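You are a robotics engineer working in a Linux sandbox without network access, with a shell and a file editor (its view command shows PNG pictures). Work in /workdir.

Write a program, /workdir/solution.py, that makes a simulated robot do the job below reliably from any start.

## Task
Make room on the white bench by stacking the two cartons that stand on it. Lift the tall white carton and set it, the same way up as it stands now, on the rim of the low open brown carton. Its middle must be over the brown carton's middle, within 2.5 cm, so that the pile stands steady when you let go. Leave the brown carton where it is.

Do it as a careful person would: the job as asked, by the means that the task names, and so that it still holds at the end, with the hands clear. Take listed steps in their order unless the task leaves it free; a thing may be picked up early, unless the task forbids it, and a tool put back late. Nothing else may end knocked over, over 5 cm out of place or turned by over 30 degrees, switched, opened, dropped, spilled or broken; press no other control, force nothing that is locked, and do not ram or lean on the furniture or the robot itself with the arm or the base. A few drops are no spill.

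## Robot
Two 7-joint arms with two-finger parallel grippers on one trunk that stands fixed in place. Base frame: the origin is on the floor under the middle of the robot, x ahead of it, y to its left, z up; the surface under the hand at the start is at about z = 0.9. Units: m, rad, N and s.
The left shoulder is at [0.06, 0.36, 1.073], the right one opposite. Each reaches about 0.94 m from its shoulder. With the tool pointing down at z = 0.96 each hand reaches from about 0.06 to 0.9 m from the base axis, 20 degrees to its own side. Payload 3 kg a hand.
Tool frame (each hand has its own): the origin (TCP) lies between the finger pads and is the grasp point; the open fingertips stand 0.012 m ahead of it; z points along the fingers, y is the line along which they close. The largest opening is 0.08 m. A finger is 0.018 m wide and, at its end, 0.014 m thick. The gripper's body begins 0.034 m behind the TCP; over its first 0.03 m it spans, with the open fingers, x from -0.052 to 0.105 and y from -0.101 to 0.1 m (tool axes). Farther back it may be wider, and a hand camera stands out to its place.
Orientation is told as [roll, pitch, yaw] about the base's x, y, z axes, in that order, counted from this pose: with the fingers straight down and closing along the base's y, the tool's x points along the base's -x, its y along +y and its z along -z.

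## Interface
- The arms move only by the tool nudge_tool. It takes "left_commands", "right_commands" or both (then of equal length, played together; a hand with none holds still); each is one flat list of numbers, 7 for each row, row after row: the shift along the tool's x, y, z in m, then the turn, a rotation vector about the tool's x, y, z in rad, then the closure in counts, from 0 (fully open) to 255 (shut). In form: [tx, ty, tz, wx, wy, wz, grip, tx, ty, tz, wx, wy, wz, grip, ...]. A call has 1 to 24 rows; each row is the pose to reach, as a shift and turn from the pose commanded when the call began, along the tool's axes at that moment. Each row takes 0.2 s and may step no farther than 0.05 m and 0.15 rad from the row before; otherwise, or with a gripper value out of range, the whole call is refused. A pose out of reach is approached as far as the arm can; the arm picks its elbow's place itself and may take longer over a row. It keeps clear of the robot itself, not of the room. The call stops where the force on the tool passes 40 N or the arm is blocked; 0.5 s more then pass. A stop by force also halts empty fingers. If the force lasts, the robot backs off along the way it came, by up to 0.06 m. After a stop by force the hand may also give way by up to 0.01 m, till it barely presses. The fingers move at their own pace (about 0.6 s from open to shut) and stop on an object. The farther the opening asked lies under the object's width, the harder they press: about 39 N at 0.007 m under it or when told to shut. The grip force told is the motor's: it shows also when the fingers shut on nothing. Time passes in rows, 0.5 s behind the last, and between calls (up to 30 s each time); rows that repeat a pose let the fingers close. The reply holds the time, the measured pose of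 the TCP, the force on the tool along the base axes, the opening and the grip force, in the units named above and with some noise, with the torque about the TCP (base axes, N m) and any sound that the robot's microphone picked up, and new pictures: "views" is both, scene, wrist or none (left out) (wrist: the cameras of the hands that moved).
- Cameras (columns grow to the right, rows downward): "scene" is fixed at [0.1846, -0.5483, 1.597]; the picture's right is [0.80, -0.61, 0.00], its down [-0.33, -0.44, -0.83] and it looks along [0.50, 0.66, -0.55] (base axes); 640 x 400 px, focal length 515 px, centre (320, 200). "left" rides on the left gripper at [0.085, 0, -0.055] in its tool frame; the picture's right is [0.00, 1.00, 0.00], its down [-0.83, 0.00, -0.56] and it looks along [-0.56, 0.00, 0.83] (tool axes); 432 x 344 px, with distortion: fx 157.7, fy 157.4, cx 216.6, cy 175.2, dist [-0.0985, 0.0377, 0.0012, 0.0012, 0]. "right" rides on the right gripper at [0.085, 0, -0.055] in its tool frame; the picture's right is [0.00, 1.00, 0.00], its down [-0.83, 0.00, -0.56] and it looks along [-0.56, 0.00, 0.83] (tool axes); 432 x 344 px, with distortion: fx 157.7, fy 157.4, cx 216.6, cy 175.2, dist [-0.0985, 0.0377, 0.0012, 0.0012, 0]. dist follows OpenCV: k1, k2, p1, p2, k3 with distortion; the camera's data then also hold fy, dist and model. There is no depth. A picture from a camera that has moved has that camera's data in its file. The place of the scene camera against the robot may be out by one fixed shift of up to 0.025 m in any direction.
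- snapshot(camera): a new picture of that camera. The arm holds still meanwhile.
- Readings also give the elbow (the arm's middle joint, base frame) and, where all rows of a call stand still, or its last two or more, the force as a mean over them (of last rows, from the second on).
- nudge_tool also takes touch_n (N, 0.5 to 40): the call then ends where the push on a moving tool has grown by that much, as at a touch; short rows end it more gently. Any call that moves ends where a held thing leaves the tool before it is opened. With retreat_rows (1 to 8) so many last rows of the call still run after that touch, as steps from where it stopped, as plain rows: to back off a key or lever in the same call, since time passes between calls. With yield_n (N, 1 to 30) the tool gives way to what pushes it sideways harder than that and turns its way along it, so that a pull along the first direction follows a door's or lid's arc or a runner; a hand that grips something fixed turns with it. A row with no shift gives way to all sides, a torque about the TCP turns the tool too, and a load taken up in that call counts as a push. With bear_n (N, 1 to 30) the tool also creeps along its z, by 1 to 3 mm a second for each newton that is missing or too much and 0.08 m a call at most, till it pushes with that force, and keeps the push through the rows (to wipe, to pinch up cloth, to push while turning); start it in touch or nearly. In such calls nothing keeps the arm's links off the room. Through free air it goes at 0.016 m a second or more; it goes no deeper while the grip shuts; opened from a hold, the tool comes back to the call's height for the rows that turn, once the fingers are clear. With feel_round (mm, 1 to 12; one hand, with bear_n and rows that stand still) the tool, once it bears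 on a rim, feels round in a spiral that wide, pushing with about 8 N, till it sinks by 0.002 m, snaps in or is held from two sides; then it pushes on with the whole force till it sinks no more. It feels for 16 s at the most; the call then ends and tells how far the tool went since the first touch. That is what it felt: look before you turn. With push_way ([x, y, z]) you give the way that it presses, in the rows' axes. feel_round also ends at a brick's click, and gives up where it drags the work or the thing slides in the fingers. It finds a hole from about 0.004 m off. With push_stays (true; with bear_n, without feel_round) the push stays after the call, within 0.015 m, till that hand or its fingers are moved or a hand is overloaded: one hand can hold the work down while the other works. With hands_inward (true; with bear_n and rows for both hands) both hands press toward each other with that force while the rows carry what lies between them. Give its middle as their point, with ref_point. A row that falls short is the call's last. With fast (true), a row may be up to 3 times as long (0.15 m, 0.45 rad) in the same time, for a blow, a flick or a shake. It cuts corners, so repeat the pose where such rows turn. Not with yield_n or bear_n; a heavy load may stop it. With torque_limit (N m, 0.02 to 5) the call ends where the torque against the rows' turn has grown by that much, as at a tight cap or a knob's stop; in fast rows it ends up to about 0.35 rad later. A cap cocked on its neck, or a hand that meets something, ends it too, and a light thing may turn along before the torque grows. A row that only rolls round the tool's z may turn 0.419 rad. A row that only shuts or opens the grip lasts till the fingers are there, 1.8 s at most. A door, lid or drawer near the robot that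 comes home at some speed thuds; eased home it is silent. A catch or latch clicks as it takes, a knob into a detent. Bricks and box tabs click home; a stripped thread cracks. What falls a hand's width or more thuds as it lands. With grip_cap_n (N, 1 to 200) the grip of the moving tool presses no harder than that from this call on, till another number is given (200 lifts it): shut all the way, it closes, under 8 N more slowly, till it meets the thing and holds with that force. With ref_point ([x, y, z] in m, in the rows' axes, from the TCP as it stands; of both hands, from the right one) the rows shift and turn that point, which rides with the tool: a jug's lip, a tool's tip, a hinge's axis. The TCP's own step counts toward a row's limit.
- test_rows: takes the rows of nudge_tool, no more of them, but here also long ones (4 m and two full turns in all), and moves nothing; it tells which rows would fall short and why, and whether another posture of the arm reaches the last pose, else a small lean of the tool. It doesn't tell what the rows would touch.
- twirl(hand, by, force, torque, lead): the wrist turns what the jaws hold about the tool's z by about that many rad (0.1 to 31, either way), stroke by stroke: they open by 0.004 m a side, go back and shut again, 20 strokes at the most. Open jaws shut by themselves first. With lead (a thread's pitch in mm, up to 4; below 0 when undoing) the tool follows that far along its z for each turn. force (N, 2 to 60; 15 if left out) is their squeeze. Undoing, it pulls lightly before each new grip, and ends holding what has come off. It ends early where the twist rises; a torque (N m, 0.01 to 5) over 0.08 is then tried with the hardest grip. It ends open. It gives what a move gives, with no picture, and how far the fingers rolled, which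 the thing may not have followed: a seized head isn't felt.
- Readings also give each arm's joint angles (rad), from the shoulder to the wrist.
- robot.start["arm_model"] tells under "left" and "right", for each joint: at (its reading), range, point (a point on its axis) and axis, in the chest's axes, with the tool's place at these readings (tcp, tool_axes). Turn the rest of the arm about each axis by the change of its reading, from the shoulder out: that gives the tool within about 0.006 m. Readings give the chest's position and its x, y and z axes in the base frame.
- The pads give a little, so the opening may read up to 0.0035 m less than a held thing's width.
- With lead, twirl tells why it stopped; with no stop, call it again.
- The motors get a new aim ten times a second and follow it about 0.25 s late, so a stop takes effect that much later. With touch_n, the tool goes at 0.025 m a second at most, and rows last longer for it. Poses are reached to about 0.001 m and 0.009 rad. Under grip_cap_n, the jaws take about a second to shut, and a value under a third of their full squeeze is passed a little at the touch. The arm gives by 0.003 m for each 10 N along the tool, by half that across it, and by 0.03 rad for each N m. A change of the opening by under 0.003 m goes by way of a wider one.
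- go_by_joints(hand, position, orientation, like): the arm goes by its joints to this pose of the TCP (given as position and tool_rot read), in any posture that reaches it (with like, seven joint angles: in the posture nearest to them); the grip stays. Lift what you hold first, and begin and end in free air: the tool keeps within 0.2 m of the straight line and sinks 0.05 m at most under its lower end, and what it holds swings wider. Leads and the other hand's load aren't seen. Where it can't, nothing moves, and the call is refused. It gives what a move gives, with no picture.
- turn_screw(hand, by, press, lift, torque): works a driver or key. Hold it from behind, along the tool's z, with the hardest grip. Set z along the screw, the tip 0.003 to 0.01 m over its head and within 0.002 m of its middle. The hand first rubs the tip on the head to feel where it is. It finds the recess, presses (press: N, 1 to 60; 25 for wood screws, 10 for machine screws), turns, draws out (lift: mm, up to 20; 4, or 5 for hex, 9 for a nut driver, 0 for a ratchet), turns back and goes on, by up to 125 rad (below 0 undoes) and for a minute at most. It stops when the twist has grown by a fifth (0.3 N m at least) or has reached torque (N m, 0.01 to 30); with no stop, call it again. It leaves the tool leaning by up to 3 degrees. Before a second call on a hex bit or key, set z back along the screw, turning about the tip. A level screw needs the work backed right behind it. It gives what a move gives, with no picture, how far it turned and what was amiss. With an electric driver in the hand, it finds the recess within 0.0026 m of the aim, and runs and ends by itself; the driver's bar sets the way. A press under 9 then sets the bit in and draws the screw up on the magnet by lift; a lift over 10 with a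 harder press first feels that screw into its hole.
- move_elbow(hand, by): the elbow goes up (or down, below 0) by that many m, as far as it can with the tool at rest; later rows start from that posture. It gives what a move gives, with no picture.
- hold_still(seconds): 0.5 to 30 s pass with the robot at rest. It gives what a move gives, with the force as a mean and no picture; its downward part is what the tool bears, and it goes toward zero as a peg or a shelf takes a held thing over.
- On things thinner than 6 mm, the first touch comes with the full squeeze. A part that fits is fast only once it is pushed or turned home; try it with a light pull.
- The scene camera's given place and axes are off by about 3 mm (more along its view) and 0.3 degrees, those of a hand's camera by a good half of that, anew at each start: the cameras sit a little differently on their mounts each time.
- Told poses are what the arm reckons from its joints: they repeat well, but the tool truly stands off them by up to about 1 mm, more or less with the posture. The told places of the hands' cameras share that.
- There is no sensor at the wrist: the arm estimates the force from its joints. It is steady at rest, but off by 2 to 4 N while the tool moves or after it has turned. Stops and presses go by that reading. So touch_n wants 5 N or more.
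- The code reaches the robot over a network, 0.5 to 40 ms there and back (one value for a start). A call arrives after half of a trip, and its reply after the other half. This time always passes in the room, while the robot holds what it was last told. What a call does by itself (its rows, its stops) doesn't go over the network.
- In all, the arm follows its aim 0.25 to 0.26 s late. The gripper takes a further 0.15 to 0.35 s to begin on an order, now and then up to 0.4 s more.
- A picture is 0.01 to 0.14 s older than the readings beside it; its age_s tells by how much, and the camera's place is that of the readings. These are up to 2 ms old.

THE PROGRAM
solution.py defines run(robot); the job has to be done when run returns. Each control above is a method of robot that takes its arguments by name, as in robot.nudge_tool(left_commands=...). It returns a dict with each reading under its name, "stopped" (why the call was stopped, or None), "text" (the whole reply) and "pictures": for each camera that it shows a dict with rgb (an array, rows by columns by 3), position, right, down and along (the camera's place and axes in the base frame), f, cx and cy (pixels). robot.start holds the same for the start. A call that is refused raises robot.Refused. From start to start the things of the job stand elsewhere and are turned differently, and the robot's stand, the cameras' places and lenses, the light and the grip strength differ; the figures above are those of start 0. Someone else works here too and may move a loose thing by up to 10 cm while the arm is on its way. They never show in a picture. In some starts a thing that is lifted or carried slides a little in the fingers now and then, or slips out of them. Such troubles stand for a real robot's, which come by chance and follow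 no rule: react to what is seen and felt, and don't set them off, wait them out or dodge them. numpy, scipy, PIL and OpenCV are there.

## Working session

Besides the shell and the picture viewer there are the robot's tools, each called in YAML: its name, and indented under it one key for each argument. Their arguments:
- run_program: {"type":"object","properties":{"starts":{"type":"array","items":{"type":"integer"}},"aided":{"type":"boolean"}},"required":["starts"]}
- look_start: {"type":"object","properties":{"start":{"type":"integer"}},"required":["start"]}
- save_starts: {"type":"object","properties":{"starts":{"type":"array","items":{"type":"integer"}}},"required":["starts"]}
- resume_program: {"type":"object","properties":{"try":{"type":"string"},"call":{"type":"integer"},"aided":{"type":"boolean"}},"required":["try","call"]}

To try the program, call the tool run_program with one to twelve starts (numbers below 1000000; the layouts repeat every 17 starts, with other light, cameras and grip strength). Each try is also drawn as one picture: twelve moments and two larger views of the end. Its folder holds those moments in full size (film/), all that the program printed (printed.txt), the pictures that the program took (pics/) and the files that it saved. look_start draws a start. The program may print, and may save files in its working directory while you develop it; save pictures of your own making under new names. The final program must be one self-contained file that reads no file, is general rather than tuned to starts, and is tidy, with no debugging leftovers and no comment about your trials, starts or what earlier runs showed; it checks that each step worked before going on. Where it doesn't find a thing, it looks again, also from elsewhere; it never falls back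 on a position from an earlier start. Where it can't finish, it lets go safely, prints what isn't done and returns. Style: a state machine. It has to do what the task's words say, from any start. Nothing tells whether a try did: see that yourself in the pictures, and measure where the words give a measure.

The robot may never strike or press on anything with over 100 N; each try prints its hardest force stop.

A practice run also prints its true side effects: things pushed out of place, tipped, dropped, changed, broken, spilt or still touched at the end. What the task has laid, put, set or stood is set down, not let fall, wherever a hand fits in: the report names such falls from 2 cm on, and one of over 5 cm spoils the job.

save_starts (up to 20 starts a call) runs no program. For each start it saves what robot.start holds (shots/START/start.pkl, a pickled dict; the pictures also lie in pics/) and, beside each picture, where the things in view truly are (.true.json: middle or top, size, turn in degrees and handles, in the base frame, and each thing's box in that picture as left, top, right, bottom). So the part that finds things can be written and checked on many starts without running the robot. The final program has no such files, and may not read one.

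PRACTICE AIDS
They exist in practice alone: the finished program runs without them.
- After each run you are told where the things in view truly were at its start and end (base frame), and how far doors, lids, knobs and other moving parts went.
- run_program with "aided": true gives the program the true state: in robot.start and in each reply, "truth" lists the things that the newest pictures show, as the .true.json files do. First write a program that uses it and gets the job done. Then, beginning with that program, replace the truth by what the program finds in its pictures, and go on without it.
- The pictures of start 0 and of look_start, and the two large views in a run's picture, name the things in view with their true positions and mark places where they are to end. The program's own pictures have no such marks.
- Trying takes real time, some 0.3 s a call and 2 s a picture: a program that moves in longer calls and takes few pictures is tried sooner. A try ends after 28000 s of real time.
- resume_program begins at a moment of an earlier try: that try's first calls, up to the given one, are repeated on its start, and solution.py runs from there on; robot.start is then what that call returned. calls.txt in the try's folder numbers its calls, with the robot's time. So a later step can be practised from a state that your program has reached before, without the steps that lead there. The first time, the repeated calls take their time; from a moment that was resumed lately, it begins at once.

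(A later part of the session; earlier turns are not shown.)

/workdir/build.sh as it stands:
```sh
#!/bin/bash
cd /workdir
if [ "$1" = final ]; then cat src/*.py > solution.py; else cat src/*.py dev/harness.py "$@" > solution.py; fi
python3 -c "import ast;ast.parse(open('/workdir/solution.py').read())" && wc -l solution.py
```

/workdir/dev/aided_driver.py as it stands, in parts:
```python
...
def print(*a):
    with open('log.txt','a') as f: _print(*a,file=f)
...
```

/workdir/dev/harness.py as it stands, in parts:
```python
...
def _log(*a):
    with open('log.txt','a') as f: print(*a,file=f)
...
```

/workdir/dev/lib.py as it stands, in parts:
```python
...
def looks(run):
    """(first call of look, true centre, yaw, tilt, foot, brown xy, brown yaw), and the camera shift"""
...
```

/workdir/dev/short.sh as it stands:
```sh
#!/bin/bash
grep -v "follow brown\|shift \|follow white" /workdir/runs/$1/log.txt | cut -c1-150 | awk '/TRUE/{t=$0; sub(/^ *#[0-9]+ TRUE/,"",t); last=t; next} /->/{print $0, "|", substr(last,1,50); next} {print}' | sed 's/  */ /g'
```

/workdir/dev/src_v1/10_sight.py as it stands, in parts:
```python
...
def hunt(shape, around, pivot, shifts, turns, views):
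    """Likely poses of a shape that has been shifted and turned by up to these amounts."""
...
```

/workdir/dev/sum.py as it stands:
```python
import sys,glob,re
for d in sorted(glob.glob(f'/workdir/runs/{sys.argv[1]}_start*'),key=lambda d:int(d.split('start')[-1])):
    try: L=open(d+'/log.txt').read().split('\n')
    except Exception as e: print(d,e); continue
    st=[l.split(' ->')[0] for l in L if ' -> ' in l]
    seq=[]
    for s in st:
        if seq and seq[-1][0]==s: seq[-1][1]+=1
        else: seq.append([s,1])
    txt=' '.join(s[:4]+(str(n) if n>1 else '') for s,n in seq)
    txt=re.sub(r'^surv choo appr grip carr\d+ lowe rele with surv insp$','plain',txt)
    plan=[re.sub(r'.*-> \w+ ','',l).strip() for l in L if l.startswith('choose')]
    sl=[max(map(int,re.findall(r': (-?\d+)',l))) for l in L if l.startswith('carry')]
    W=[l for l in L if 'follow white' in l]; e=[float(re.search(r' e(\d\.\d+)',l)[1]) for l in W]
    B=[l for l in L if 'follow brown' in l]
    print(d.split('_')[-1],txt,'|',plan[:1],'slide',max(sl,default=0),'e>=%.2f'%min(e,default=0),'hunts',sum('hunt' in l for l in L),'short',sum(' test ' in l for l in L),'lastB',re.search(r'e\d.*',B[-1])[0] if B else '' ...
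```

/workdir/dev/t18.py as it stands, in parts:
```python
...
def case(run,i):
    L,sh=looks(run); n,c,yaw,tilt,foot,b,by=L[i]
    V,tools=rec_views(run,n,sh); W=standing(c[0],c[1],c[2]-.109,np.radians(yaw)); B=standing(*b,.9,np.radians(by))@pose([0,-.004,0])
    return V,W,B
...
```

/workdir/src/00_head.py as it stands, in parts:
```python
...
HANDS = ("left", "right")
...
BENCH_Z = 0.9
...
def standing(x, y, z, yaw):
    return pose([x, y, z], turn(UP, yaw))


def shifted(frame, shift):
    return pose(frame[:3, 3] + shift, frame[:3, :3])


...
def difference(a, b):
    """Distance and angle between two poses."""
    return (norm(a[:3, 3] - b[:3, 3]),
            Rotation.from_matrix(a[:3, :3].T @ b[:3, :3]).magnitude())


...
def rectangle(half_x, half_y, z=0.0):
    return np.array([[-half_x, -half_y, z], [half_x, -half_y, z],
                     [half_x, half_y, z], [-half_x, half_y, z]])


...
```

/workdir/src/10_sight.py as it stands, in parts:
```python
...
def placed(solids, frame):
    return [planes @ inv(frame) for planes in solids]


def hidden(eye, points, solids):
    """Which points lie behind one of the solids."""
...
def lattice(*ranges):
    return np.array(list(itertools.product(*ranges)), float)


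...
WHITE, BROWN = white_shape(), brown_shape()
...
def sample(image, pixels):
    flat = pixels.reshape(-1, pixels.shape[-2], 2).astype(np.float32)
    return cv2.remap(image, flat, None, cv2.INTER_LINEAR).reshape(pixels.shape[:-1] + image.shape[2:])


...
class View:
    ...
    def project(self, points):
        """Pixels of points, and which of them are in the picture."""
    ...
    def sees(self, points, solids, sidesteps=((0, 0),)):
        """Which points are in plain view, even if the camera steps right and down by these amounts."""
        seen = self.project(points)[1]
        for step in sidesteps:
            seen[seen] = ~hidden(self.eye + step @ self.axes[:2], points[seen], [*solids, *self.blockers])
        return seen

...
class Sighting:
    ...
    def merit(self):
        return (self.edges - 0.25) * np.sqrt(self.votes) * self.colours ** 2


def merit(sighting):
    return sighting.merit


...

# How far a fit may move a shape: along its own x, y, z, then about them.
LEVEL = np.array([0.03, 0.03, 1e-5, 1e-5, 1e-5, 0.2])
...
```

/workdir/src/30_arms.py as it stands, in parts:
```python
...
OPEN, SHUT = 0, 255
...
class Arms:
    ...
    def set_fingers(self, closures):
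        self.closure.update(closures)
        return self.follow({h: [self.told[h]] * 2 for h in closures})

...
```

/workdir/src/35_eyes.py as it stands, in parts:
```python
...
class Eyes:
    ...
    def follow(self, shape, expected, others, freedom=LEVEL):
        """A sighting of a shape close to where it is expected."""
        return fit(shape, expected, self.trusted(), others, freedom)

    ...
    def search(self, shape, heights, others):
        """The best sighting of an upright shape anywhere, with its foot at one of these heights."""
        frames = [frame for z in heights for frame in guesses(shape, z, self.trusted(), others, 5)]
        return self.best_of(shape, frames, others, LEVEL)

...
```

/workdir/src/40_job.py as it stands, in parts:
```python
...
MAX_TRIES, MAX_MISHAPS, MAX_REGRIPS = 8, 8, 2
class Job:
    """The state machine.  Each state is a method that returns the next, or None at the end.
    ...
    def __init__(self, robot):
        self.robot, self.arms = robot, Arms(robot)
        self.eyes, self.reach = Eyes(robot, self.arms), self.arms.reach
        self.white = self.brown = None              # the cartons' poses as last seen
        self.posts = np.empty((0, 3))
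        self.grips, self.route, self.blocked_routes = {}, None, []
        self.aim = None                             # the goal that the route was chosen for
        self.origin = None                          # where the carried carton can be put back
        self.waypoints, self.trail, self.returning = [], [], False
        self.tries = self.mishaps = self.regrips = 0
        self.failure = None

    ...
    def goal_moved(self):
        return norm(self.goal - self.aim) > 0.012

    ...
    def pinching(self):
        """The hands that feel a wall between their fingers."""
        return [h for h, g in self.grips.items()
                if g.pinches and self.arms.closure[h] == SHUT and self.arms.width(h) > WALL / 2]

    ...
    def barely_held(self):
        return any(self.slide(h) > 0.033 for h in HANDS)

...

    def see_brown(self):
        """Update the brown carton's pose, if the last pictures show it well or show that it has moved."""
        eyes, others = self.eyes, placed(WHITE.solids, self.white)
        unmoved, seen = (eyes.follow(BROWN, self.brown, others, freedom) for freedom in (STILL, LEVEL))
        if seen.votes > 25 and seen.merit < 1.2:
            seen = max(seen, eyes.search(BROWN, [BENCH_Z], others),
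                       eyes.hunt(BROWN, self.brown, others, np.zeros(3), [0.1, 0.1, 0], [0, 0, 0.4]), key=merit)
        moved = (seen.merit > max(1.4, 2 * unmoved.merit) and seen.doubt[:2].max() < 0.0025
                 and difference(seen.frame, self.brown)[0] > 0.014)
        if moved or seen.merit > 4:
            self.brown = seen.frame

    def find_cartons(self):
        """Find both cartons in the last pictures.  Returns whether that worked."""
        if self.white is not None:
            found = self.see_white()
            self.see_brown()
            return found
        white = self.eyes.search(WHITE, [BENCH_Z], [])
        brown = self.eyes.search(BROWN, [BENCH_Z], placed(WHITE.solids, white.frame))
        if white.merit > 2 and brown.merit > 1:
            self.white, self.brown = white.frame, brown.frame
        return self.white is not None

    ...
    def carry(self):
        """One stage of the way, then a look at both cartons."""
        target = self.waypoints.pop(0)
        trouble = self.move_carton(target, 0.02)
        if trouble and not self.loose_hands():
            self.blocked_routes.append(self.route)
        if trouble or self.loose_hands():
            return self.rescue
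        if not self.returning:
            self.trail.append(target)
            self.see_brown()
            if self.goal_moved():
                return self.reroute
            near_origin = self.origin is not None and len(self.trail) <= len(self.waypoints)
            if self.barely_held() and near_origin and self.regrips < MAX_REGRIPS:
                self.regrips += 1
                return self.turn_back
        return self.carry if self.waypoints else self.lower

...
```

```bash
cd /workdir && python3 - <<'E'
p='src/10_sight.py'; s=open(p).read()
s=s.replace('''# How far a fit may move a shape''','''def misfit(shape, frame, views, others):
    """How badly a shape's silhouette on the bench agrees with its colour in the pictures, from 0 to 1."""
    steps = np.arange(-0.3, 0.3, 0.008)
    bench, wrong, coloured = lattice(frame[0, 3] + steps, frame[1, 3] + steps, [BENCH_Z]), 0.0, 100.0
    for view in views:
        points = bench[view.sees(bench, others, rectangle(0.01, 0.01)[:, :2])]
        if len(points):
            expected = hidden(view.eye, points, placed(shape.solids, frame))
            found = sample(view.colours[shape.colour], view.project(points)[0]) > 0.5
            wrong, coloured = wrong + (expected != found).sum(), coloured + (expected | found).sum()
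    return wrong / coloured


# How far a fit may move a shape''')
open(p,'w').write(s)
E
cd dev && cat > t23.py <<'E'
from t18 import *
import glob,os
runs=[os.path.basename(r) for r in sorted(glob.glob('/workdir/runs/01[23]_*'))]
runs=runs[int(sys.argv[1])::2]
rng=np.random.default_rng(0)
for run in runs:
    L,sh=looks(run); idx=list(range(0,len(L))) if run!='012_start12' else [0,1,2]
    out=[];t0=time.time()
    for i in idx[:16]:
        if L[i][3]>3: continue
        V,W,B=case(run,i); vs=list(V.values()); o=placed(WHITE.solids,W)
        m=misfit(BROWN,B,vs,o); ms=[]
        for d in (.025,.06):
            a=rng.uniform(0,6.3); ms.append(misfit(BROWN,shifted(B,d*np.array([np.cos(a),np.sin(a),0])),vs,o))
        out.append('%d/%d/%d'%(m*100,ms[0]*100,ms[1]*100))
    print(run[4:],*out)
E
(python3 t23.py 0 & python3 t23.py 1; wait)
```

```text
start1 4/28/53 5/24/43 5/24/41 3/19/46 2/18/38 5/29/44 5/27/45 3/23/45 3/26/48 3/20/36 5/20/43 12/28/47
start12 7/20/47 8/16/42 13/22/39
start17 6/30/43 7/13/51 7/23/34 7/19/40 7/20/30 5/18/24 8/26/32 7/14/54 8/20/44 0/4/55 9/30/46 10/35/51 2/36/29 2/39/59 18/23/53 30/52/67
start36 6/25/49 4/23/33 4/15/52 5/30/41 4/10/58 4/26/50 4/21/49 5/16/56 4/29/51 5/16/43 5/25/48 7/19/48 4/25/51 5/21/52 7/20/53 7/16/51
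start38 5/23/45 5/24/45 6/20/40 7/26/32 4/13/33 4/14/41 4/18/45 8/20/57 0/0/10 17/43/54 2/39/30 10/26/28 9/42/30 3/0/66 24/41/58
start41 7/25/49 6/25/47 7/21/35 9/21/39 7/17/38 7/19/43 6/22/48 7/21/40 8/26/45 8/15/29 7/21/49 7/27/46 6/25/45 7/24/34 9/22/39 7/20/35
start43 10/24/44 2/25/45 2/28/56 2/24/42 2/21/38 2/13/44 2/22/57 2/34/48 2/6/36 1/22/30 1/18/54 8/32/52 7/31/35 6/29/53 11/35/60 14/37/60
start46 5/23/50 3/20/40 1/42/63 0/35/72 3/45/34 3/43/41 3/30/36 6/24/45 4/15/32 4/33/43 3/27/33 3/25/54
start48 5/20/48 5/16/46 4/22/43 3/19/46 3/19/39 3/15/29 3/21/48 4/19/47 3/25/53 1/21/48 1/21/40 1/8/48 4/14/33 1/21/21 13/28/33 3/29/58
start11 9/22/38 5/7/22 4/28/47 4/27/62 1/8/2 0/0/0 4/26/30 3/10/49 7/26/43 8/24/50 8/31/56 10/34/54 10/33/59 10/34/57 4/26/42
start16 9/19/52 8/29/45 8/24/52 8/29/48 8/26/59 8/24/55 7/27/49 9/30/44 17/33/53 7/13/8 4/2/50 3/3/15 5/20/50 18/49/51 5/34/46
start5 5/24/49 5/24/43 5/16/39 5/14/47 6/22/46 7/24/55 8/25/58 10/20/51 0/0/0 0/9/0 15/32/58 13/36/58 12/26/58 12/34/55 20/39/70 7/23/44
start37 7/28/50 6/30/55 5/24/50 5/23/38 5/17/47 5/16/50 6/20/46 9/25/54 12/30/46 18/35/54 14/18/55 14/16/42 10/19/42 2/25/45 11/26/71 4/31/45
start40 7/30/54 7/19/52 9/27/58 10/27/48 10/26/50 11/34/51 10/28/47 9/26/54 10/32/46 15/31/50 17/34/63 11/42/70 5/20/67 32/52/59 17/46/65 4/35/42
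start42 7/28/44 6/32/38 8/18/38 2/8/28 3/18/28 7/17/53 6/31/42 6/24/43 6/23/53 18/41/61 16/40/58 10/38/67 12/40/44 19/31/72 13/38/51
start44 4/22/50 5/28/52 5/20/51 5/26/51 5/29/50 5/28/40 5/29/49 5/19/40 4/23/36 5/33/52 3/36/55 3/18/46 1/31/55 2/24/51 4/34/58 11/34/72
start47 8/25/45 7/21/50 9/33/52 10/18/53 10/19/44 9/17/45 8/17/39 11/30/62 6/34/38 7/12/41 23/32/74 17/34/67 11/36/35 12/37/52 16/48/63 7/27/58
start49 8/25/50 11/32/48 9/20/49 9/30/51 9/19/48 9/28/44 10/29/33 9/25/52 8/24/47 5/17/39 0/0/0 0/8/0 0/0/30 0/0/6 22/27/48 8/33/48
```

```bash
cd /workdir && python3 - <<'E'
p='src/40_job.py'; s=open(p).read()
a=s.index('    def see_brown(self):'); b=s.index('    def find_cartons(self):')
s=s[:a]+'''    def see_brown(self):
        """Update the brown carton's pose, if the last pictures show it better than before, or elsewhere."""
        eyes, others = self.eyes, placed(WHITE.solids, self.white)
        seen = eyes.follow(BROWN, self.brown, others)
        if seen.sharp and seen.merit > self.brown_merit and difference(seen.frame, self.brown)[0] < 0.014:
            self.brown, self.brown_merit = seen.frame, seen.merit
        amiss = misfit(BROWN, self.brown, eyes.trusted(), others)
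        if amiss > 0.14:
            seen = max(seen, eyes.search(BROWN, [BENCH_Z], others),
                       eyes.hunt(BROWN, self.brown, others, np.zeros(3), [0.1, 0.1, 0], [0, 0, 0.4]), key=merit)
            if seen.sharp and seen.merit > 1 and misfit(BROWN, seen.frame, eyes.trusted(), others) < 0.7 * amiss - 0.06:
                self.brown, self.brown_merit = seen.frame, seen.merit

'''+s[b:]
s=s.replace("self.white, self.brown = white.frame, brown.frame","self.white, self.brown, self.brown_merit = white.frame, brown.frame, brown.merit")
s=s.replace('''        self.posts = np.empty((0, 3))
''','''        self.brown_merit = 0.0
        self.posts = np.empty((0, 3))
''')
open(p,'w').write(s)
p='src/10_sight.py'; s=open(p).read()
s=s.replace('''        return (self.edges - 0.25) * np.sqrt(self.votes) * self.colours ** 2
''','''        return (self.edges - 0.25) * np.sqrt(self.votes) * self.colours ** 2

    @property
    def sharp(self):
        return self.doubt[:2].max() < 0.0025
''')
open(p,'w').write(s)
E
cd dev && cat > t22.py <<'E'
from t18 import *
import glob,os
runs=[os.path.basename(r) for r in sorted(glob.glob('/workdir/runs/01[23]_*'))]
runs=runs[int(sys.argv[1])::2]
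rng=np.random.default_rng(0)
class E(Eyes):
    def __init__(s,vs): s.vs=vs
    def trusted(s): return s.vs
for run in runs:
    L,sh=looks(run); idx=list(range(0,len(L))) if run!='012_start12' else [0,1,2]
    if len(idx)>17: idx=idx[:5]+idx[-11:]
    out=[];seqe=[]; J=Job.__new__(Job); J.brown=None
    for i in idx:
        if L[i][3]>3: continue
        V,W,B=case(run,i); j=Job.__new__(Job); J.eyes=j.eyes=E(list(V.values())); J.white=j.white=W
        if J.brown is None:
            s=E([V[h] for h in HANDS]).search(BROWN,[.9],placed(WHITE.solids,W)); J.brown,J.brown_merit=s.frame,s.merit
        else: J.see_brown()
        seqe.append('%d'%(1000*difference(J.brown,B)[0]))
        if i==0 or (i%2==0 and i!=idx[-1]): continue
        a=rng.uniform(0,6.3); d=rng.uniform(.02,.1); j.brown=shifted(B,d*np.array([np.cos(a),np.sin(a),0]))@standing(0,0,0,rng.uniform(-.2,.2)); j.brown_merit=3; j.see_brown()
        out.append('%d>%d'%(d*1000,1000*difference(j.brown,B)[0]))
    print(run[4:],*seqe,'|',*out,flush=True)
E
time (python3 t22.py 0 & python3 t22.py 1; wait)
```

```text
start11 8 8 8 8 8 8 8 8 8 8 8 8 8 8 8 | 41>41 85>85 78>78 85>85 22>3 89>2 53>6
start1 0 0 0 0 0 0 0 0 0 0 0 0 0 0 0 0 | 41>0 85>0 78>1 85>0 22>1 89>89 53>9 73>1
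start12 5 5 5 | 50>8 74>8
start16 2 2 3 4 4 4 1 1 1 1 1 1 1 1 1 | 73>2 50>4 74>3 51>1 62>2 91>91 65>65 47>1
start17 1 1 1 1 1 1 1 1 1 1 1 1 1 2 2 2 | 51>2 62>3 91>4 65>4 47>47 38>4 86>86 90>4
start5 2 2 2 2 2 2 2 2 2 2 2 2 3 3 3 3 | 38>3 86>2 90>3 32>5 38>38 35>35 43>43 95>3
start36 0 3 3 3 3 3 4 1 2 2 2 2 2 2 2 2 | 32>3 38>2 35>3 43>1 95>3 70>6 96>6 69>8
start37 3 2 2 2 2 3 3 2 2 2 2 2 2 2 2 2 | 70>2 96>2 69>3 56>2 62>2 78>78 29>4 97>4
start38 2 0 0 0 0 0 0 0 0 0 0 0 1 1 1 | 56>0 62>1 78>1 29>3 97>4 98>98 97>97 58>5
start41 1 0 0 0 0 0 0 0 0 0 0 0 1 2 2 2 | 93>0 55>0 78>0 77>0 61>1 87>3 54>54 40>40
start40 3 1 1 1 1 1 1 1 1 1 1 1 1 1 1 1 | 98>1 97>2 58>2 93>1 55>2 78>78 77>7 61>4
start43 8 1 0 0 0 0 0 0 0 0 0 0 0 0 0 0 | 38>1 66>1 64>64 85>2 49>1 87>3 92>1 53>1
start42 2 4 4 4 4 4 4 4 4 4 4 4 4 4 4 | 87>4 54>3 40>4 38>5 66>4 64>4 85>85 49>49
start46 3 3 3 3 3 3 3 3 3 3 3 3 4 4 4 4 | 49>4 41>6 30>30 50>50 98>6 41>7 60>60 45>7
start44 1 5 5 5 5 5 5 5 5 5 5 5 5 4 4 4 4 | 87>5 92>5 53>5 49>5 41>5 30>4 50>50 98>4 41>5
start48 2 2 2 2 2 2 2 2 2 2 2 2 1 1 1 1 | 84>2 94>2 39>2 77>5 92>3 35>35 27>27 20>3
start47 9 9 9 9 9 9 9 9 9 9 9 9 9 6 6 0 | 60>8 45>9 84>9 94>9 39>6 77>77 92>6 35>35
start49 5 5 5 8 8 8 8 8 8 8 8 8 8 8 7 7 | 27>7 20>8 67>8 73>7 68>12 59>59 51>51 27>3
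real	6m54.467s
user	12m6.769s
sys	0m27.645s
```

```bash
cd /workdir && python3 - <<'E'
p='src/40_job.py'; s=open(p).read()
s=s.replace('''            self.trail.append(target)
            self.see_brown()
            if self.goal_moved():
                return self.reroute
            near_origin = self.origin is not None and len(self.trail) <= len(self.waypoints)
            if self.barely_held() and near_origin and self.regrips < MAX_REGRIPS:
                self.regrips += 1
                return self.turn_back
''','''            near_origin = self.origin is not None and len(self.trail) < len(self.waypoints)
            if self.barely_held() and near_origin and self.regrips < MAX_REGRIPS:
                self.regrips += 1
                return self.turn_back
            self.trail.append(target)
            self.see_brown()
            if self.goal_moved():
                return self.reroute
''')
open(p,'w').write(s)
E
cat > dev/inject.py <<'E'

# ---- fault injection, practice only
_CASES={0.643:('drop',2,None),0.600:('drop',4,None),0.459:('drop',5,'right'),0.510:('drop',6,'left'),0.575:('white',),0.572:('brown',)}
_st={'n':0,'done':False}
def _case(s):
    w=s.robot.known['narrow parts carton']['centre'][0]
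    return _st.setdefault('case',_CASES.get(round(w,3),('none',)))
_carry,_survey=Job.carry,Job.survey
def _c(s):
    c=_case(s)
    if c[0]=='drop' and _st['n']==c[1] and not _st['done']:
        _st['done']=True; h=c[2] or s.pinching()[0]; old=s.arms.reading; _log('INJECT open',h)
        s.arms.set_fingers({h:215}); s.arms.set_fingers({h:SHUT}); s.arms.reading=old
    _st['n']+=1
    return _carry(s)
def _s(s):
    r=_survey(s); c=_case(s)
    if not _st['done'] and c[0] in('white','brown'):
        _st['done']=True; _log('INJECT',c[0])
        if c[0]=='white': s.white=shifted(s.white,[-.05,-.07,0])@standing(0,0,0,.2)
        else: s.brown=shifted(s.brown,[.05,-.04,0])
    return r
_c.__name__='carry';_s.__name__='survey';Job.carry,Job.survey=_c,_s
E
./build.sh dev/inject.py
```

```text
1373 solution.py
```

run_program:
  starts: [36,42,46,48,38,47]
  aided: true

```text
start 36: the program ran to its end; ended at 103 s after 125 calls; force stops 0; side effects: none; picture: runs/014_start36/film.png
truly, at the start (base frame, m): narrow parts carton middle [0.643, -0.133, 1.009], turned -3.0 degrees; small carton middle [0.564, 0.176, 0.94], turned -122.0 degrees; direction switch middle [0.744, 0.382, 1.133], turned to -12.0 degrees (shut -12.0, open 12.0); foam block middle [0.639, -0.202, 1.006], turned -3.0 degrees; cordless screwdriver middle [0.767, 0.383, 1.055], turned -90.0 degrees; test button middle [0.595, 0.495, 0.948], slid to -0.0 (shut 0.0, open 0.003); steel dish middle [0.66, 0.375, 0.91], turned -90.0 degrees; conveyor roller middle [0.633, -0.36, 0.881], turned to 0.0 degrees (shut 0.0, open 360.0); conveyor roller middle [0.391, -0.36, 0.881], turned to 0.0 degrees (shut 0.0, open 360.0); conveyor roller middle [0.633, -0.411, 0.881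], turned to 0.0 degrees (shut 0.0, open 360.0); conveyor roller middle [0.391, -0.411, 0.881], turned to 0.0 degrees (shut 0.0, open 360.0)
truly, at the end (base frame, m): narrow parts carton middle [0.563, 0.183, 1.089], turned -6.0 degrees; small carton middle [0.564, 0.175, 0.94], turned -122.0 degrees; foam block middle [0.558, 0.115, 1.086], turned -9.0 degrees; direction switch middle [0.744, 0.382, 1.133], turned to -12.0 degrees (shut -12.0, open 12.0)
truly, parts that move: direction switch turns from -12 (shut) to 12 (open) degrees: -12 at the start, -12 to -12 on the way, -12 at the end; test button slides from 0 (shut) to 3 (open) mm: -0 at the start, -0 to -0 on the way, -0 at the end; conveyor roller turns from 0 (shut) to 360 (open) degrees: 0 at the start, 0 to 0 on the way, 0 at the end; conveyor roller turns from 0 (shut) to 360 (open) degrees: 0 at the start, 0 to 0 on the way, 0 at the end; conveyor roller turns from 0 (shut) to 360 (open) degrees: 0 at the start, 0 to 0 on the way, 0 at the end; conveyor roller turns from 0 (shut) to 360 (open) degrees: 0 at the start, 0 to 0 on the way, 0 at the end; red earthing clip turns from 0 (shut) to 75 (open) degrees: 0 at the start, 0 to 0 on the way, 0 at the end; spray bottle trigger turns from 0 (shut) to 20 (open) degrees: -0 at the start, -0 to -0 on the way, -0 at the end
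The white carton stands on the brown one, 2 mm from its middle.

start 42: the program ran to its end; ended at 103 s after 114 calls; force stops 0; side effects: pack box was pushed out of place; picture: runs/014_start42/film.png
truly, at the start (base frame, m): narrow parts carton middle [0.6, -0.108, 1.009], turned 0.0 degrees; small carton middle [0.635, 0.151, 0.94], turned 21.0 degrees; foam block middle [0.6, -0.177, 1.006], turned 0.0 degrees; direction switch middle [0.794, 0.382, 1.133], turned to -12.0 degrees (shut -12.0, open 12.0); cordless screwdriver middle [0.817, 0.383, 1.055], turned -90.0 degrees; black screw middle [0.584, 0.362, 0.907], turned 8.0 degrees; black screw middle [0.598, 0.365, 0.907], turned 175.0 degrees; black screw middle [0.574, 0.383, 0.907], turned 165.0 degrees; steel dish middle [0.589, 0.375, 0.91], turned -90.0 degrees; black screw middle [0.612, 0.376, 0.907], turned 175.0 degrees; black screw middle [0.593, 0.39, 0.907], turned 177.0 degrees; test button middle [0.645, 0.495, 0.948], slid to -0.0 (shut 0.0, open 0.003); conveyor roller middle [0.683, -0.36, 0.881], turned to 0.0 degrees (shut 0.0, open 360.0); conveyor roller middle [0.441, -0.36, 0.881], turned to 0.0 degrees (shut 0.0, open 360.0); conveyor roller middle [0.683, -0.411, 0.881], turned to 0.0 degrees (shut 0.0, open 360.0); conveyor roller middle [0.441, -0.411, 0.881], turned to 0.0 degrees (shut 0.0, open 360.0)
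truly, at the end (base frame, m): narrow parts carton middle [0.651, 0.282, 1.089], turned -30.0 degrees; small carton middle [0.651, 0.28, 0.94], turned 14.0 degrees; foam block middle [0.619, 0.214, 1.086], turned -30.0 degrees
truly, parts that move: direction switch turns from -12 (shut) to 12 (open) degrees: -12 at the start, -12 to -12 on the way, -12 at the end; test button slides from 0 (shut) to 3 (open) mm: -0 at the start, -0 to -0 on the way, -0 at the end; conveyor roller turns from 0 (shut) to 360 (open) degrees: 0 at the start, 0 to 0 on the way, 0 at the end; conveyor roller turns from 0 (shut) to 360 (open) degrees: 0 at the start, 0 to 0 on the way, 0 at the end; conveyor roller turns from 0 (shut) to 360 (open) degrees: 0 at the start, 0 to 0 on the way, 0 at the end; conveyor roller turns from 0 (shut) to 360 (open) degrees: 0 at the start, 0 to 0 on the way, 0 at the end; conveyor roller turns from 0 (shut) to 360 (open) degrees: 0 at the start, 0 to 0 on the way, 0 at the end; conveyor roller turns from 0 (shut) to 360 (open) degrees: 0 at the start, 0 to 0 on the way, 0 at the end
The white carton stands on the brown one, 6 mm from its middle.

start 46: the program ran to its end; ended at 87 s after 107 calls; force stops 0; side effects: none; picture: runs/014_start46/film.png
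truly, at the start (base frame, m): narrow parts carton middle [0.459, -0.188, 1.009], turned 135.0 degrees; small carton middle [0.573, 0.166, 0.94], turned 117.0 degrees; foam block middle [0.508, -0.14, 1.006], turned 135.0 degrees; cordless screwdriver middle [0.817, 0.383, 1.055], turned -90.0 degrees; black screw middle [0.561, 0.365, 0.907], turned 175.0 degrees; black screw middle [0.547, 0.362, 0.907], turned 8.0 degrees; black screw middle [0.575, 0.376, 0.907], turned 175.0 degrees; steel dish middle [0.552, 0.375, 0.91], turned -90.0 degrees; black screw middle [0.556, 0.39, 0.907], turned 177.0 degrees; black screw middle [0.537, 0.383, 0.907], turned 165.0 degrees; test button middle [0.645, 0.495, 0.948], slid to -0.0 (shut 0.0, open 0.003); conveyor roller middle [0.683, -0.36, 0.881], turned to 0.0 degrees (shut 0.0, open 360.0); conveyor roller middle [0.683, -0.411, 0.881], turned to 0.0 degrees (shut 0.0, open 360.0); spray bottle trigger middle [1.023, -0.24, 1.125], turned to -0.0 degrees (shut 0.0, open 20.0); torque arm cord middle [0.753, -0.582, 1.443]; conveyor roller middle [0.441, -0.36, 0.881], turned to 0.0 degrees (shut 0.0, open 360.0)
truly, at the end (base frame, m): narrow parts carton middle [0.572, 0.168, 1.089], turned 139.0 degrees; small carton middle [0.574, 0.167, 0.94], turned 117.0 degrees; foam block middle [0.617, 0.22, 1.086], turned 139.0 degrees
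truly, parts that move: test button slides from 0 (shut) to 3 (open) mm: -0 at the start, -0 to -0 on the way, -0 at the end; conveyor roller turns from 0 (shut) to 360 (open) degrees: 0 at the start, 0 to 0 on the way, 0 at the end; conveyor roller turns from 0 (shut) to 360 (open) degrees: 0 at the start, 0 to 0 on the way, 0 at the end; spray bottle trigger turns from 0 (shut) to 20 (open) degrees: -0 at the start, -0 to -0 on the way, -0 at the end; conveyor roller turns from 0 (shut) to 360 (open) degrees: 0 at the start, 0 to 0 on the way, 0 at the end; conveyor roller turns from 0 (shut) to 360 (open) degrees: 0 at the start, 0 to 0 on the way, 0 at the end; conveyor roller turns from 0 (shut) to 360 (open) degrees: 0 at the start, 0 to 0 on the way, 0 at the end; conveyor roller turns from 0 (shut) to 360 (open) degrees: 0 at the start, 0 to 0 on the way, 0 at the end
The white carton stands on the brown one, 1 mm from its middle.

start 48: the program ran to its end; ended at 63 s after 83 calls; force stops 0; side effects: none; picture: runs/014_start48/film.png
truly, at the start (base frame, m): narrow parts carton middle [0.51, -0.193, 1.009], turned -60.0 degrees; small carton middle [0.601, 0.126, 0.94], turned -157.0 degrees; foam block middle [0.451, -0.228, 1.006], turned -60.0 degrees; direction switch middle [0.794, 0.332, 1.133], turned to -12.0 degrees (shut -12.0, open 12.0); black screw middle [0.497, 0.312, 0.907], turned 8.0 degrees; black screw middle [0.511, 0.315, 0.907], turned 175.0 degrees
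truly, at the end (base frame, m): narrow parts carton middle [0.6, 0.124, 1.089], turned -87.0 degrees; small carton middle [0.598, 0.127, 0.94], turned -155.0 degrees; foam block middle [0.532, 0.121, 1.086], turned -87.0 degrees
truly, parts that move: direction switch turns from -12 (shut) to 12 (open) degrees: -12 at the start, -12 to -12 on the way, -12 at the end; conveyor roller turns from 0 (shut) to 360 (open) degrees: 0 at the start, 0 to 0 on the way, 0 at the end; conveyor roller turns from 0 (shut) to 360 (open) degrees: 0 at the start, 0 to 0 on the way, 0 at the end; conveyor roller turns from 0 (shut) to 360 (open) degrees: 0 at the start, 0 to 0 on the way, 0 at the end; conveyor roller turns from 0 (shut) to 360 (open) degrees: 0 at the start, 0 to 0 on the way, 0 at the end; conveyor roller turns from 0 (shut) to 360 (open) degrees: 0 at the start, 0 to 0 on the way, 0 at the end; conveyor roller turns from 0 (shut) to 360 (open) degrees: 0 at the start, 0 to 0 on the way, 0 at the end; red earthing clip turns from 0 (shut) to 75 (open) degrees: 0 at the start, 0 to 0 on the way, 0 at the end
The white carton stands on the brown one, 6 mm from its middle.

start 38: the program ran to its end; ended at 81 s after 90 calls; force stops 0; side effects: none; picture: runs/014_start38/film.png
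truly, at the start (base frame, m): narrow parts carton middle [0.575, -0.144, 1.009], turned -3.0 degrees; small carton middle [0.528, 0.111, 0.94], turned -4.0 degrees; foam block middle [0.571, -0.213, 1.006], turned -3.0 degrees; direction switch middle [0.794, 0.332, 1.133], turned to -12.0 degrees (shut -12.0, open 12.0); cordless screwdriver middle [0.817, 0.333, 1.055], turned -90.0 degrees; steel dish middle [0.717, 0.325, 0.91], turned -90.0 degrees; conveyor roller middle [0.441, -0.41, 0.881], turned to 0.0 degrees (shut 0.0, open 360.0)
truly, at the end (base frame, m): narrow parts carton middle [0.529, 0.113, 1.089], turned -3.0 degrees; small carton middle [0.529, 0.11, 0.94], turned -4.0 degrees; foam block middle [0.525, 0.044, 1.086], turned -3.0 degrees
truly, parts that move: direction switch turns from -12 (shut) to 12 (open) degrees: -12 at the start, -12 to -12 on the way, -12 at the end; conveyor roller turns from 0 (shut) to 360 (open) degrees: 0 at the start, 0 to 0 on the way, 0 at the end; conveyor roller turns from 0 (shut) to 360 (open) degrees: 0 at the start, 0 to 0 on the way, 0 at the end; conveyor roller turns from 0 (shut) to 360 (open) degrees: 0 at the start, 0 to 0 on the way, 0 at the end; conveyor roller turns from 0 (shut) to 360 (open) degrees: 0 at the start, 0 to 0 on the way, 0 at the end; conveyor roller turns from 0 (shut) to 360 (open) degrees: 0 at the start, 0 to 0 on the way, 0 at the end; conveyor roller turns from 0 (shut) to 360 (open) degrees: 0 at the start, 0 to 0 on the way, 0 at the end; conveyor roller turns from 0 (shut) to 360 (open) degrees: 0 at the start, 0 to 0 on the way, 0 at the end
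The white carton stands on the brown one, 4 mm from its middle.

start 47: the program ran to its end; ended at 80 s after 84 calls; force stops 0; side effects: none; picture: runs/014_start47/film.png
truly, at the start (base frame, m): narrow parts carton middle [0.572, -0.129, 1.009], turned -175.0 degrees; small carton middle [0.618, 0.2, 0.94], turned 144.0 degrees; foam block middle [0.566, -0.061, 1.006], turned -175.0 degrees; direction switch middle [0.794, 0.432, 1.133], turned to -12.0 degrees (shut -12.0, open 12.0); steel dish middle [0.556, 0.425, 0.91], turned -90.0 degrees; conveyor roller middle [0.441, -0.31, 0.881], turned to 0.0 degrees (shut 0.0, open 360.0); conveyor roller middle [0.441, -0.361, 0.881], turned to 0.0 degrees (shut 0.0, open 360.0); conveyor roller middle [0.683, -0.31, 0.881], turned to 0.0 degrees (shut 0.0, open 360.0); cordless screwdriver middle [0.817, 0.433, 1.055], turned -90.0 degrees; red earthing clip middle [0.821, -0.569, 1.222], turned to 0.0 degrees (shut 0.0, open 75.0); conveyor roller middle [0.683, -0.361, 0.881], turned to 0.0 degrees (shut 0.0, open 360.0)
truly, at the end (base frame, m): narrow parts carton middle [0.617, 0.199, 1.089], turned -175.0 degrees; small carton middle [0.616, 0.204, 0.94], turned 144.0 degrees; foam block middle [0.611, 0.266, 1.086], turned -175.0 degrees
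truly, parts that move: direction switch turns from -12 (shut) to 12 (open) degrees: -12 at the start, -12 to -12 on the way, -12 at the end; conveyor roller turns from 0 (shut) to 360 (open) degrees: 0 at the start, 0 to 0 on the way, 0 at the end; conveyor roller turns from 0 (shut) to 360 (open) degrees: 0 at the start, 0 to 0 on the way, 0 at the end; conveyor roller turns from 0 (shut) to 360 (open) degrees: 0 at the start, 0 to 0 on the way, 0 at the end; red earthing clip turns from 0 (shut) to 75 (open) degrees: 0 at the start, 0 to 0 on the way, 0 at the end; conveyor roller turns from 0 (shut) to 360 (open) degrees: 0 at the start, 0 to 0 on the way, 0 at the end; conveyor roller turns from 0 (shut) to 360 (open) degrees: 0 at the start, 0 to 0 on the way, 0 at the end; conveyor roller turns from 0 (shut) to 360 (open) degrees: 0 at the start, 0 to 0 on the way, 0 at the end
The white carton stands on the brown one, 6 mm from its middle.
```

```bash
cd /workdir && python3 dev/sum.py 014 | cut -c1-230; echo; dev/short.sh 014_start42 | sed -n '/INJECT/,/^grip/p' | cut -c1-175; grep TRUE runs/014_start42/log.txt | sed -n 7,14p
```

```text
start36 surv choo appr grip carr3 resc rele with surv choo appr grip carr7 lowe rele with surv insp | ['way2 L0 R0 turn 0 draw 0.00'] slide 19 e>=0.34 hunts 0 short 0 lastB e0.77 c1.00 n19 m2.3 d2.1 v3 real time 255
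start38 surv choo appr with surv choo appr grip carr6 lowe rele with surv insp | ['way2 L0 R0 turn 0 draw 0.00'] slide 5 e>=0.13 hunts 2 short 0 lastB e0.65 c1.00 n26 m2.1 d1.4 v3 real time 231
start42 surv choo appr grip carr5 resc regr appr grip carr3 lowe rele with surv insp | ['way2 L0 R0 turn 0 draw 0.00'] slide 130 e>=0.25 hunts 4 short 0 lastB e0.60 c1.00 n36 m2.1 d1.5 v3 real time 288
start46 surv choo appr grip carr6 resc regr appr grip carr3 lowe rele with surv insp | ['way0 L0 R1 turn 0 draw 0.00'] slide 0 e>=0.44 hunts 2 short 0 lastB e0.65 c1.00 n53 m2.9 d1.1 v3 real time 262
start47 surv choo appr grip rero carr7 lowe rele with surv insp | ['way3 L0 R1 turn 0 draw 0.00'] slide 21 e>=0.61 hunts 4 short 0 lastB e0.42 c1.00 n38 m1.1 d2.0 v3 real time 235
start48 plain | ['way1 L3 R4 turn -30 draw 0.00'] slide 20 e>=0.66 hunts 0 short 0 lastB e0.46 c1.00 n38 m1.3 d1.2 v3 real time 192

INJECT open left
 #40 t32.1 nudge [0, -3, 0] 13.3 [-1, -1, 1] 0.0 
 #41 t33.4 nudge [-1, 0, 2] 5.6 [-1, 0, 1] 0.0 
 #43 t35.0 nudge [-2, -3, 0] 4.9 [0, -1, 1] 0.0 
 hunt white (0.616 0.081 z0.954 y0.2 t23.4,2.7) e0.67 c1.00 n322 m7.5 d0.4 v3
 #47 t41.5 hold_ [-1, -2, 0] 4.9 [0, -1, 1] 0.0 
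carry -> rescue {'left': 37, 'right': 130} | [0.617, 0.081, 1.056] 0.0 tilt 23 foot 0.9 | b [0
 #48 t42.6 hold_ [-1, -2, 0] 4.9 [0, -1, 1] 0.0 
 search brown (0.647 0.276 z0.900 y14.7 t0.0,0.0) e0.60 c1.00 n99 m3.4 d0.6 v3
 hunt brown (0.647 0.276 z0.900 y14.6 t0.0,-0.0) e0.60 c1.00 n99 m3.5 d0.6 v3
rescue -> regrasp {'left': 37, 'right': 130} | [0.617, 0.081, 1.056] 0.0 tilt 24 foot 0.9 | b [0
 #52 t47.0 nudge [-2, -2, -1] 4.9 [-1, 0, 1] 0.0 
 #53 t48.5 nudge [-1, -2, 0] 4.9 [-1, 0, 3] 80.0 
regrasp -> approach way2 L0 R0 turn -30 draw 0.00 | [0.617, 0.081, 1.056] 0.0 tilt 24 foot 0.9 | b [0
 #58 t50.7 nudge [-3, -1, 0] 4.9 [-1, -1, 1] 80.0 
 #62 t54.4 nudge [-1, -2, 0] 4.9 [0, 2, 0] 80.0 
approach -> grip | [0.618, 0.082, 1.056] 0.0 tilt 24 foot 0.9 | b [0
 #63 t56.1 nudge [-2, -1, 0] 4.9 [0, 1, 0] 0.0 
 #64 t57.8 nudge [-1, 9, -1] 4.9 [0, -10, -5] 0.0 
grip -> carry {'left': 38, 'right': 3} | [0.619, 0.087, 1.056] 1.0 tilt 23 foot 0.9 | b [0
   #34 TRUE [0.602, -0.101, 1.135] 0.0 tilt 0 foot 1.025 | b [0.635, 0.151] 21.0
   #39 TRUE [0.613, -0.015, 1.135] 0.0 tilt 0 foot 1.025 | b [0.635, 0.151] 21.0
   #46 TRUE [0.617, 0.081, 1.056] 0.0 tilt 23 foot 0.9 | b [0.65, 0.277] 15.0
   #51 TRUE [0.617, 0.081, 1.056] 0.0 tilt 24 foot 0.9 | b [0.65, 0.277] 15.0
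   #57 TRUE [0.617, 0.082, 1.056] 0.0 tilt 24 foot 0.9 | b [0.65, 0.277] 15.0
   #61 TRUE [0.618, 0.082, 1.056] 0.0 tilt 24 foot 0.9 | b [0.65, 0.277] 15.0
   #67 TRUE [0.619, 0.087, 1.056] 1.0 tilt 23 foot 0.9 | b [0.651, 0.28] 14.0
   #72 TRUE [0.613, 0.138, 1.131] 1.0 tilt 1 foot 1.019 | b [0.651, 0.28] 14.0
```

View /workdir/runs/014_start42/film.png

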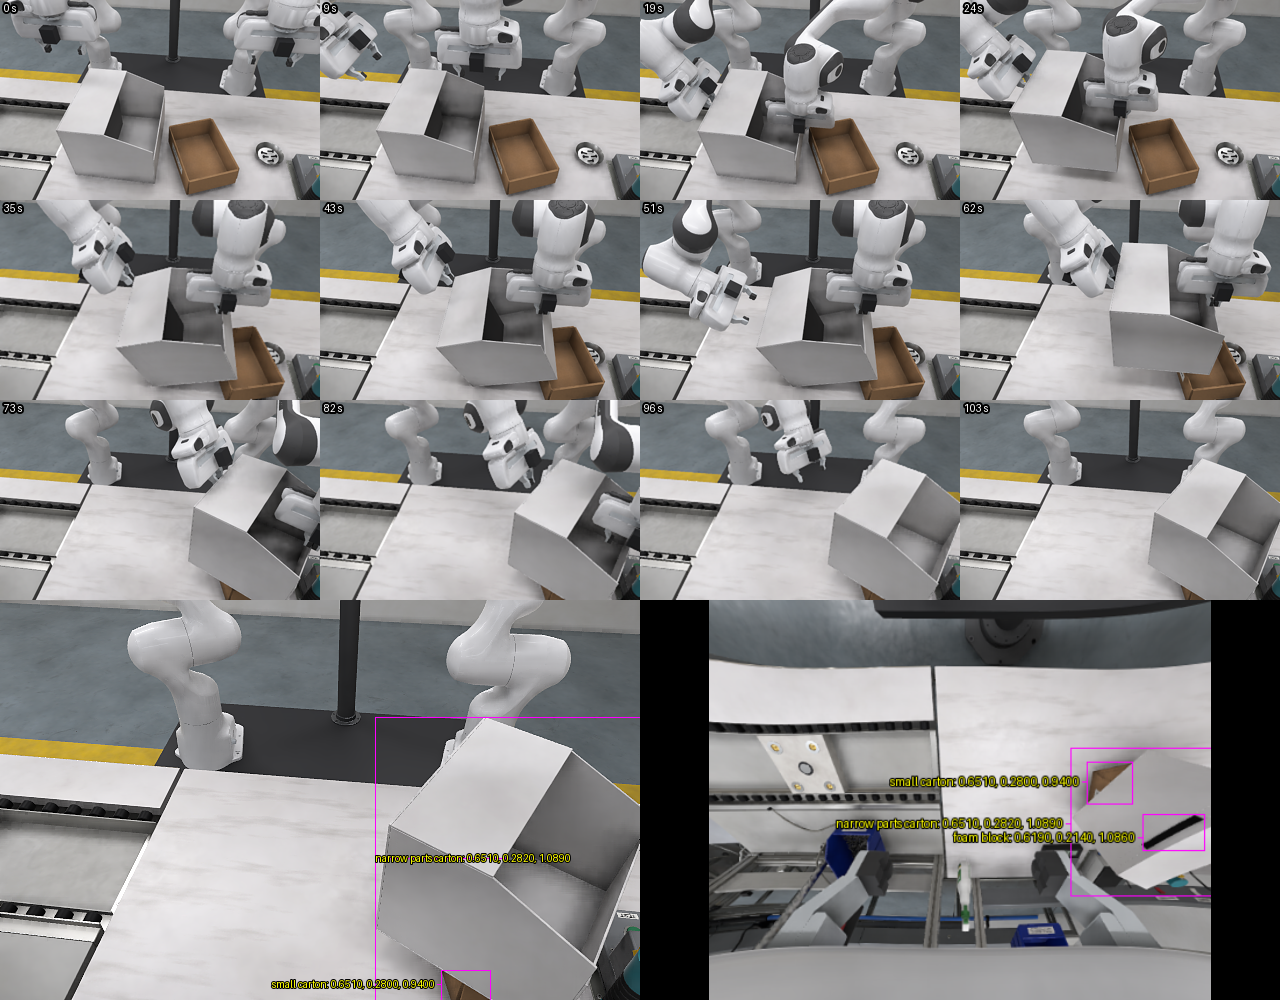

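```bash
cd /workdir && cat > dev/slides.py <<'E'
import sys,glob,re
for pat in sys.argv[1:]:
  for d in sorted(glob.glob(f'/workdir/runs/{pat}_start*'),key=lambda d:int(d.split('start')[-1])):
    L=open(d+'/log.txt').read().split('\n'); out=[]; f=''; t=''
    for l in L:
        m=re.match(r'\s*#\d+ t(\S+) nudge (\[.*?\]) (\S+) (\[.*?\]) (\S+)',l)
        if m: F=[eval(m[2]),eval(m[4])]; W=[float(m[3]),float(m[5])]; t=m[1]
        if l.startswith('choose'): way=re.search(r'way(\d)',l); way=int(way[1]) if way else -1; out.append(re.sub(r'.*-> \w+ ','',l).strip()+':')
        if re.match('(grip|carry|lower) ->',l):
            s=list(map(int,re.findall(r': (-?\d+)',l)))
            if way>=2:
                b=1 if way==2 else 0
                out.append('%d/%d(%d)'%(s[1-b],s[b],round((F[b][0]**2+F[b][1]**2)**.5)))
            else: out.append('%d/%d'%tuple(s))
    print(d.split('/')[-1],*out)
E
python3 dev/slides.py 012 013 014 | grep -v "012_start12"
```

```text
012_start1 way0 L1 R1 turn 0 draw 0.00: 0/0 0/0 0/0 0/2 15/3 17/2 16/2 16/2 16/3 17/3 17/3 16/4
012_start5 way0 L1 R1 turn 0 draw 0.00: 0/0 1/1 1/1 1/1 1/3 0/2 0/2 0/2 1/1
012_start11 way3 L0 R0 turn 0 draw 0.00: 2/-3(10) 5/0(10) 19/13(10) 18/16(11) 19/20(7) 19/21(6) 18/21(6) 18/21(6) 17/23(3)
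012_start16 way0 L1 R1 turn 0 draw 0.00: 0/0 1/1 4/2 4/20 3/20 3/20 3/20 3/20 3/19
012_start17 way0 L0 R1 turn 0 draw 0.00: 0/0 0/0 0/8 0/8 0/8 0/8 0/8 0/8 -1/8
013_start36 way2 L0 R0 turn 0 draw 0.00: 0/0(11) 2/3(9) 3/5(8) 3/7(10) 3/9(11) 2/7(9) 3/6(11) 2/6(14) 0/8(5)
013_start37 way2 L3 R4 turn 0 draw 0.05: 1/-2(9) 4/3(9) 5/8(8) 5/11(8) 4/14(11) 4/16(9) 5/18(9) 10/25(10) 0/24(2)
013_start38 way2 L0 R0 turn 0 draw 0.00: 1/-3(9) 4/0(8) 5/2(10) 4/1(10) 3/1(9) 4/2(10) 5/2(11) 1/2(5)
013_start40 way2 L3 R0 turn 30 draw 0.05: -5/-4(13) 0/3(11) 0/6(13) 0/9(11) -1/10(12) -1/12(15) 2/19(9) 2/20(11) 1/22(3)
013_start41 way2 L0 R0 turn 0 draw 0.05: -1/-5(11) 5/-1(11) 41/25(7) 40/23(9) 40/22(8) 39/21(3) way2 L0 R0 turn 0 draw 0.05: 0/-4(13) 5/3(9) 6/6(12) 4/8(13) 5/8(11) 5/12(13) 5/18(8) 5/18(8) 1/18(1)
013_start42 way2 L0 R0 turn 0 draw 0.00: 1/1(14) 6/3(13) 7/5(15) 8/5(15) 5/3(14) 5/4(14) 6/3(14) 3/-3(0)
013_start43 way3 L0 R1 turn 15 draw 0.00: 2/-7(13) 7/-5(12) 6/-7(12) 6/-8(12) 5/-7(11) 5/-1(10) 6/-2(12) 5/5(10) 6/4(9) 5/10(10) 7/10(10) 4/11(2)
013_start44 way3 L2 R1 turn -15 draw 0.00: -2/-4(15) 2/1(13) 3/3(14) 10/11(14) 3/5(14) 4/9(14) 2/10(12) 3/14(10) 2/17(10) -4/19(1)
013_start46 way0 L0 R1 turn 0 draw 0.00: -1/-1 12/0 12/0 16/0 16/0 16/0 15/0 15/-1 14/-1 14/-1 14/-2
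013_start47 way3 L0 R0 turn -15 draw 0.00: 3/-1(12) 6/3(11) 6/5(13) 6/7(13) 8/11(11) 8/13(10) 9/19(8) 10/20(7) 5/20(2)
013_start48 way1 L3 R4 turn -30 draw 0.00: 0/0 0/1 0/1 1/1 1/1 1/1 1/1 1/1 0/2
013_start49 way0 L6 R1 turn 30 draw 0.10: 0/0 0/-1 2/-1 -1/-7 -1/-7 -1/-7 -1/-7 -2/-7 -2/-4
014_start36 way2 L0 R0 turn 0 draw 0.00: 0/0(12) 2/5(9) 1/6(9) 1/6(0) way2 L0 R0 turn 0 draw 0.00: 0/0(11) 2/4(8) 2/8(9) 2/11(9) 2/14(10) 3/18(6) 2/18(6) 3/19(8) 0/18(1)
014_start38 way2 L0 R0 turn 0 draw 0.00: way2 L0 R0 turn 0 draw 0.00: 0/-4(12) 4/1(10) 4/2(8) 4/2(9) 4/2(12) 4/1(11) 5/0(12) 1/-2(2)
014_start42 way2 L0 R0 turn 0 draw 0.00: 1/1(15) 6/4(12) 7/5(14) 6/6(15) 5/6(14) 37/130(1) 38/3(10) 39/4(10) 41/15(14) 42/20(9) 41/21(1)
014_start46 way0 L0 R1 turn 0 draw 0.00: -1/-1 -1/-1 -1/-1 -2/-1 -2/-1 -2/-1 -2/-1 0/0 -1/0 -1/0 -1/0 -1/-1
014_start47 way3 L0 R1 turn 0 draw 0.00: 3/-1(13) 8/3(13) 8/5(14) 7/6(13) 9/9(13) 10/13(11) 11/20(7) 9/21(8) 5/20(1)
014_start48 way1 L3 R4 turn -30 draw 0.00: 0/0 1/1 1/1 12/4 12/4 13/4 13/4 20/5 20/6
```

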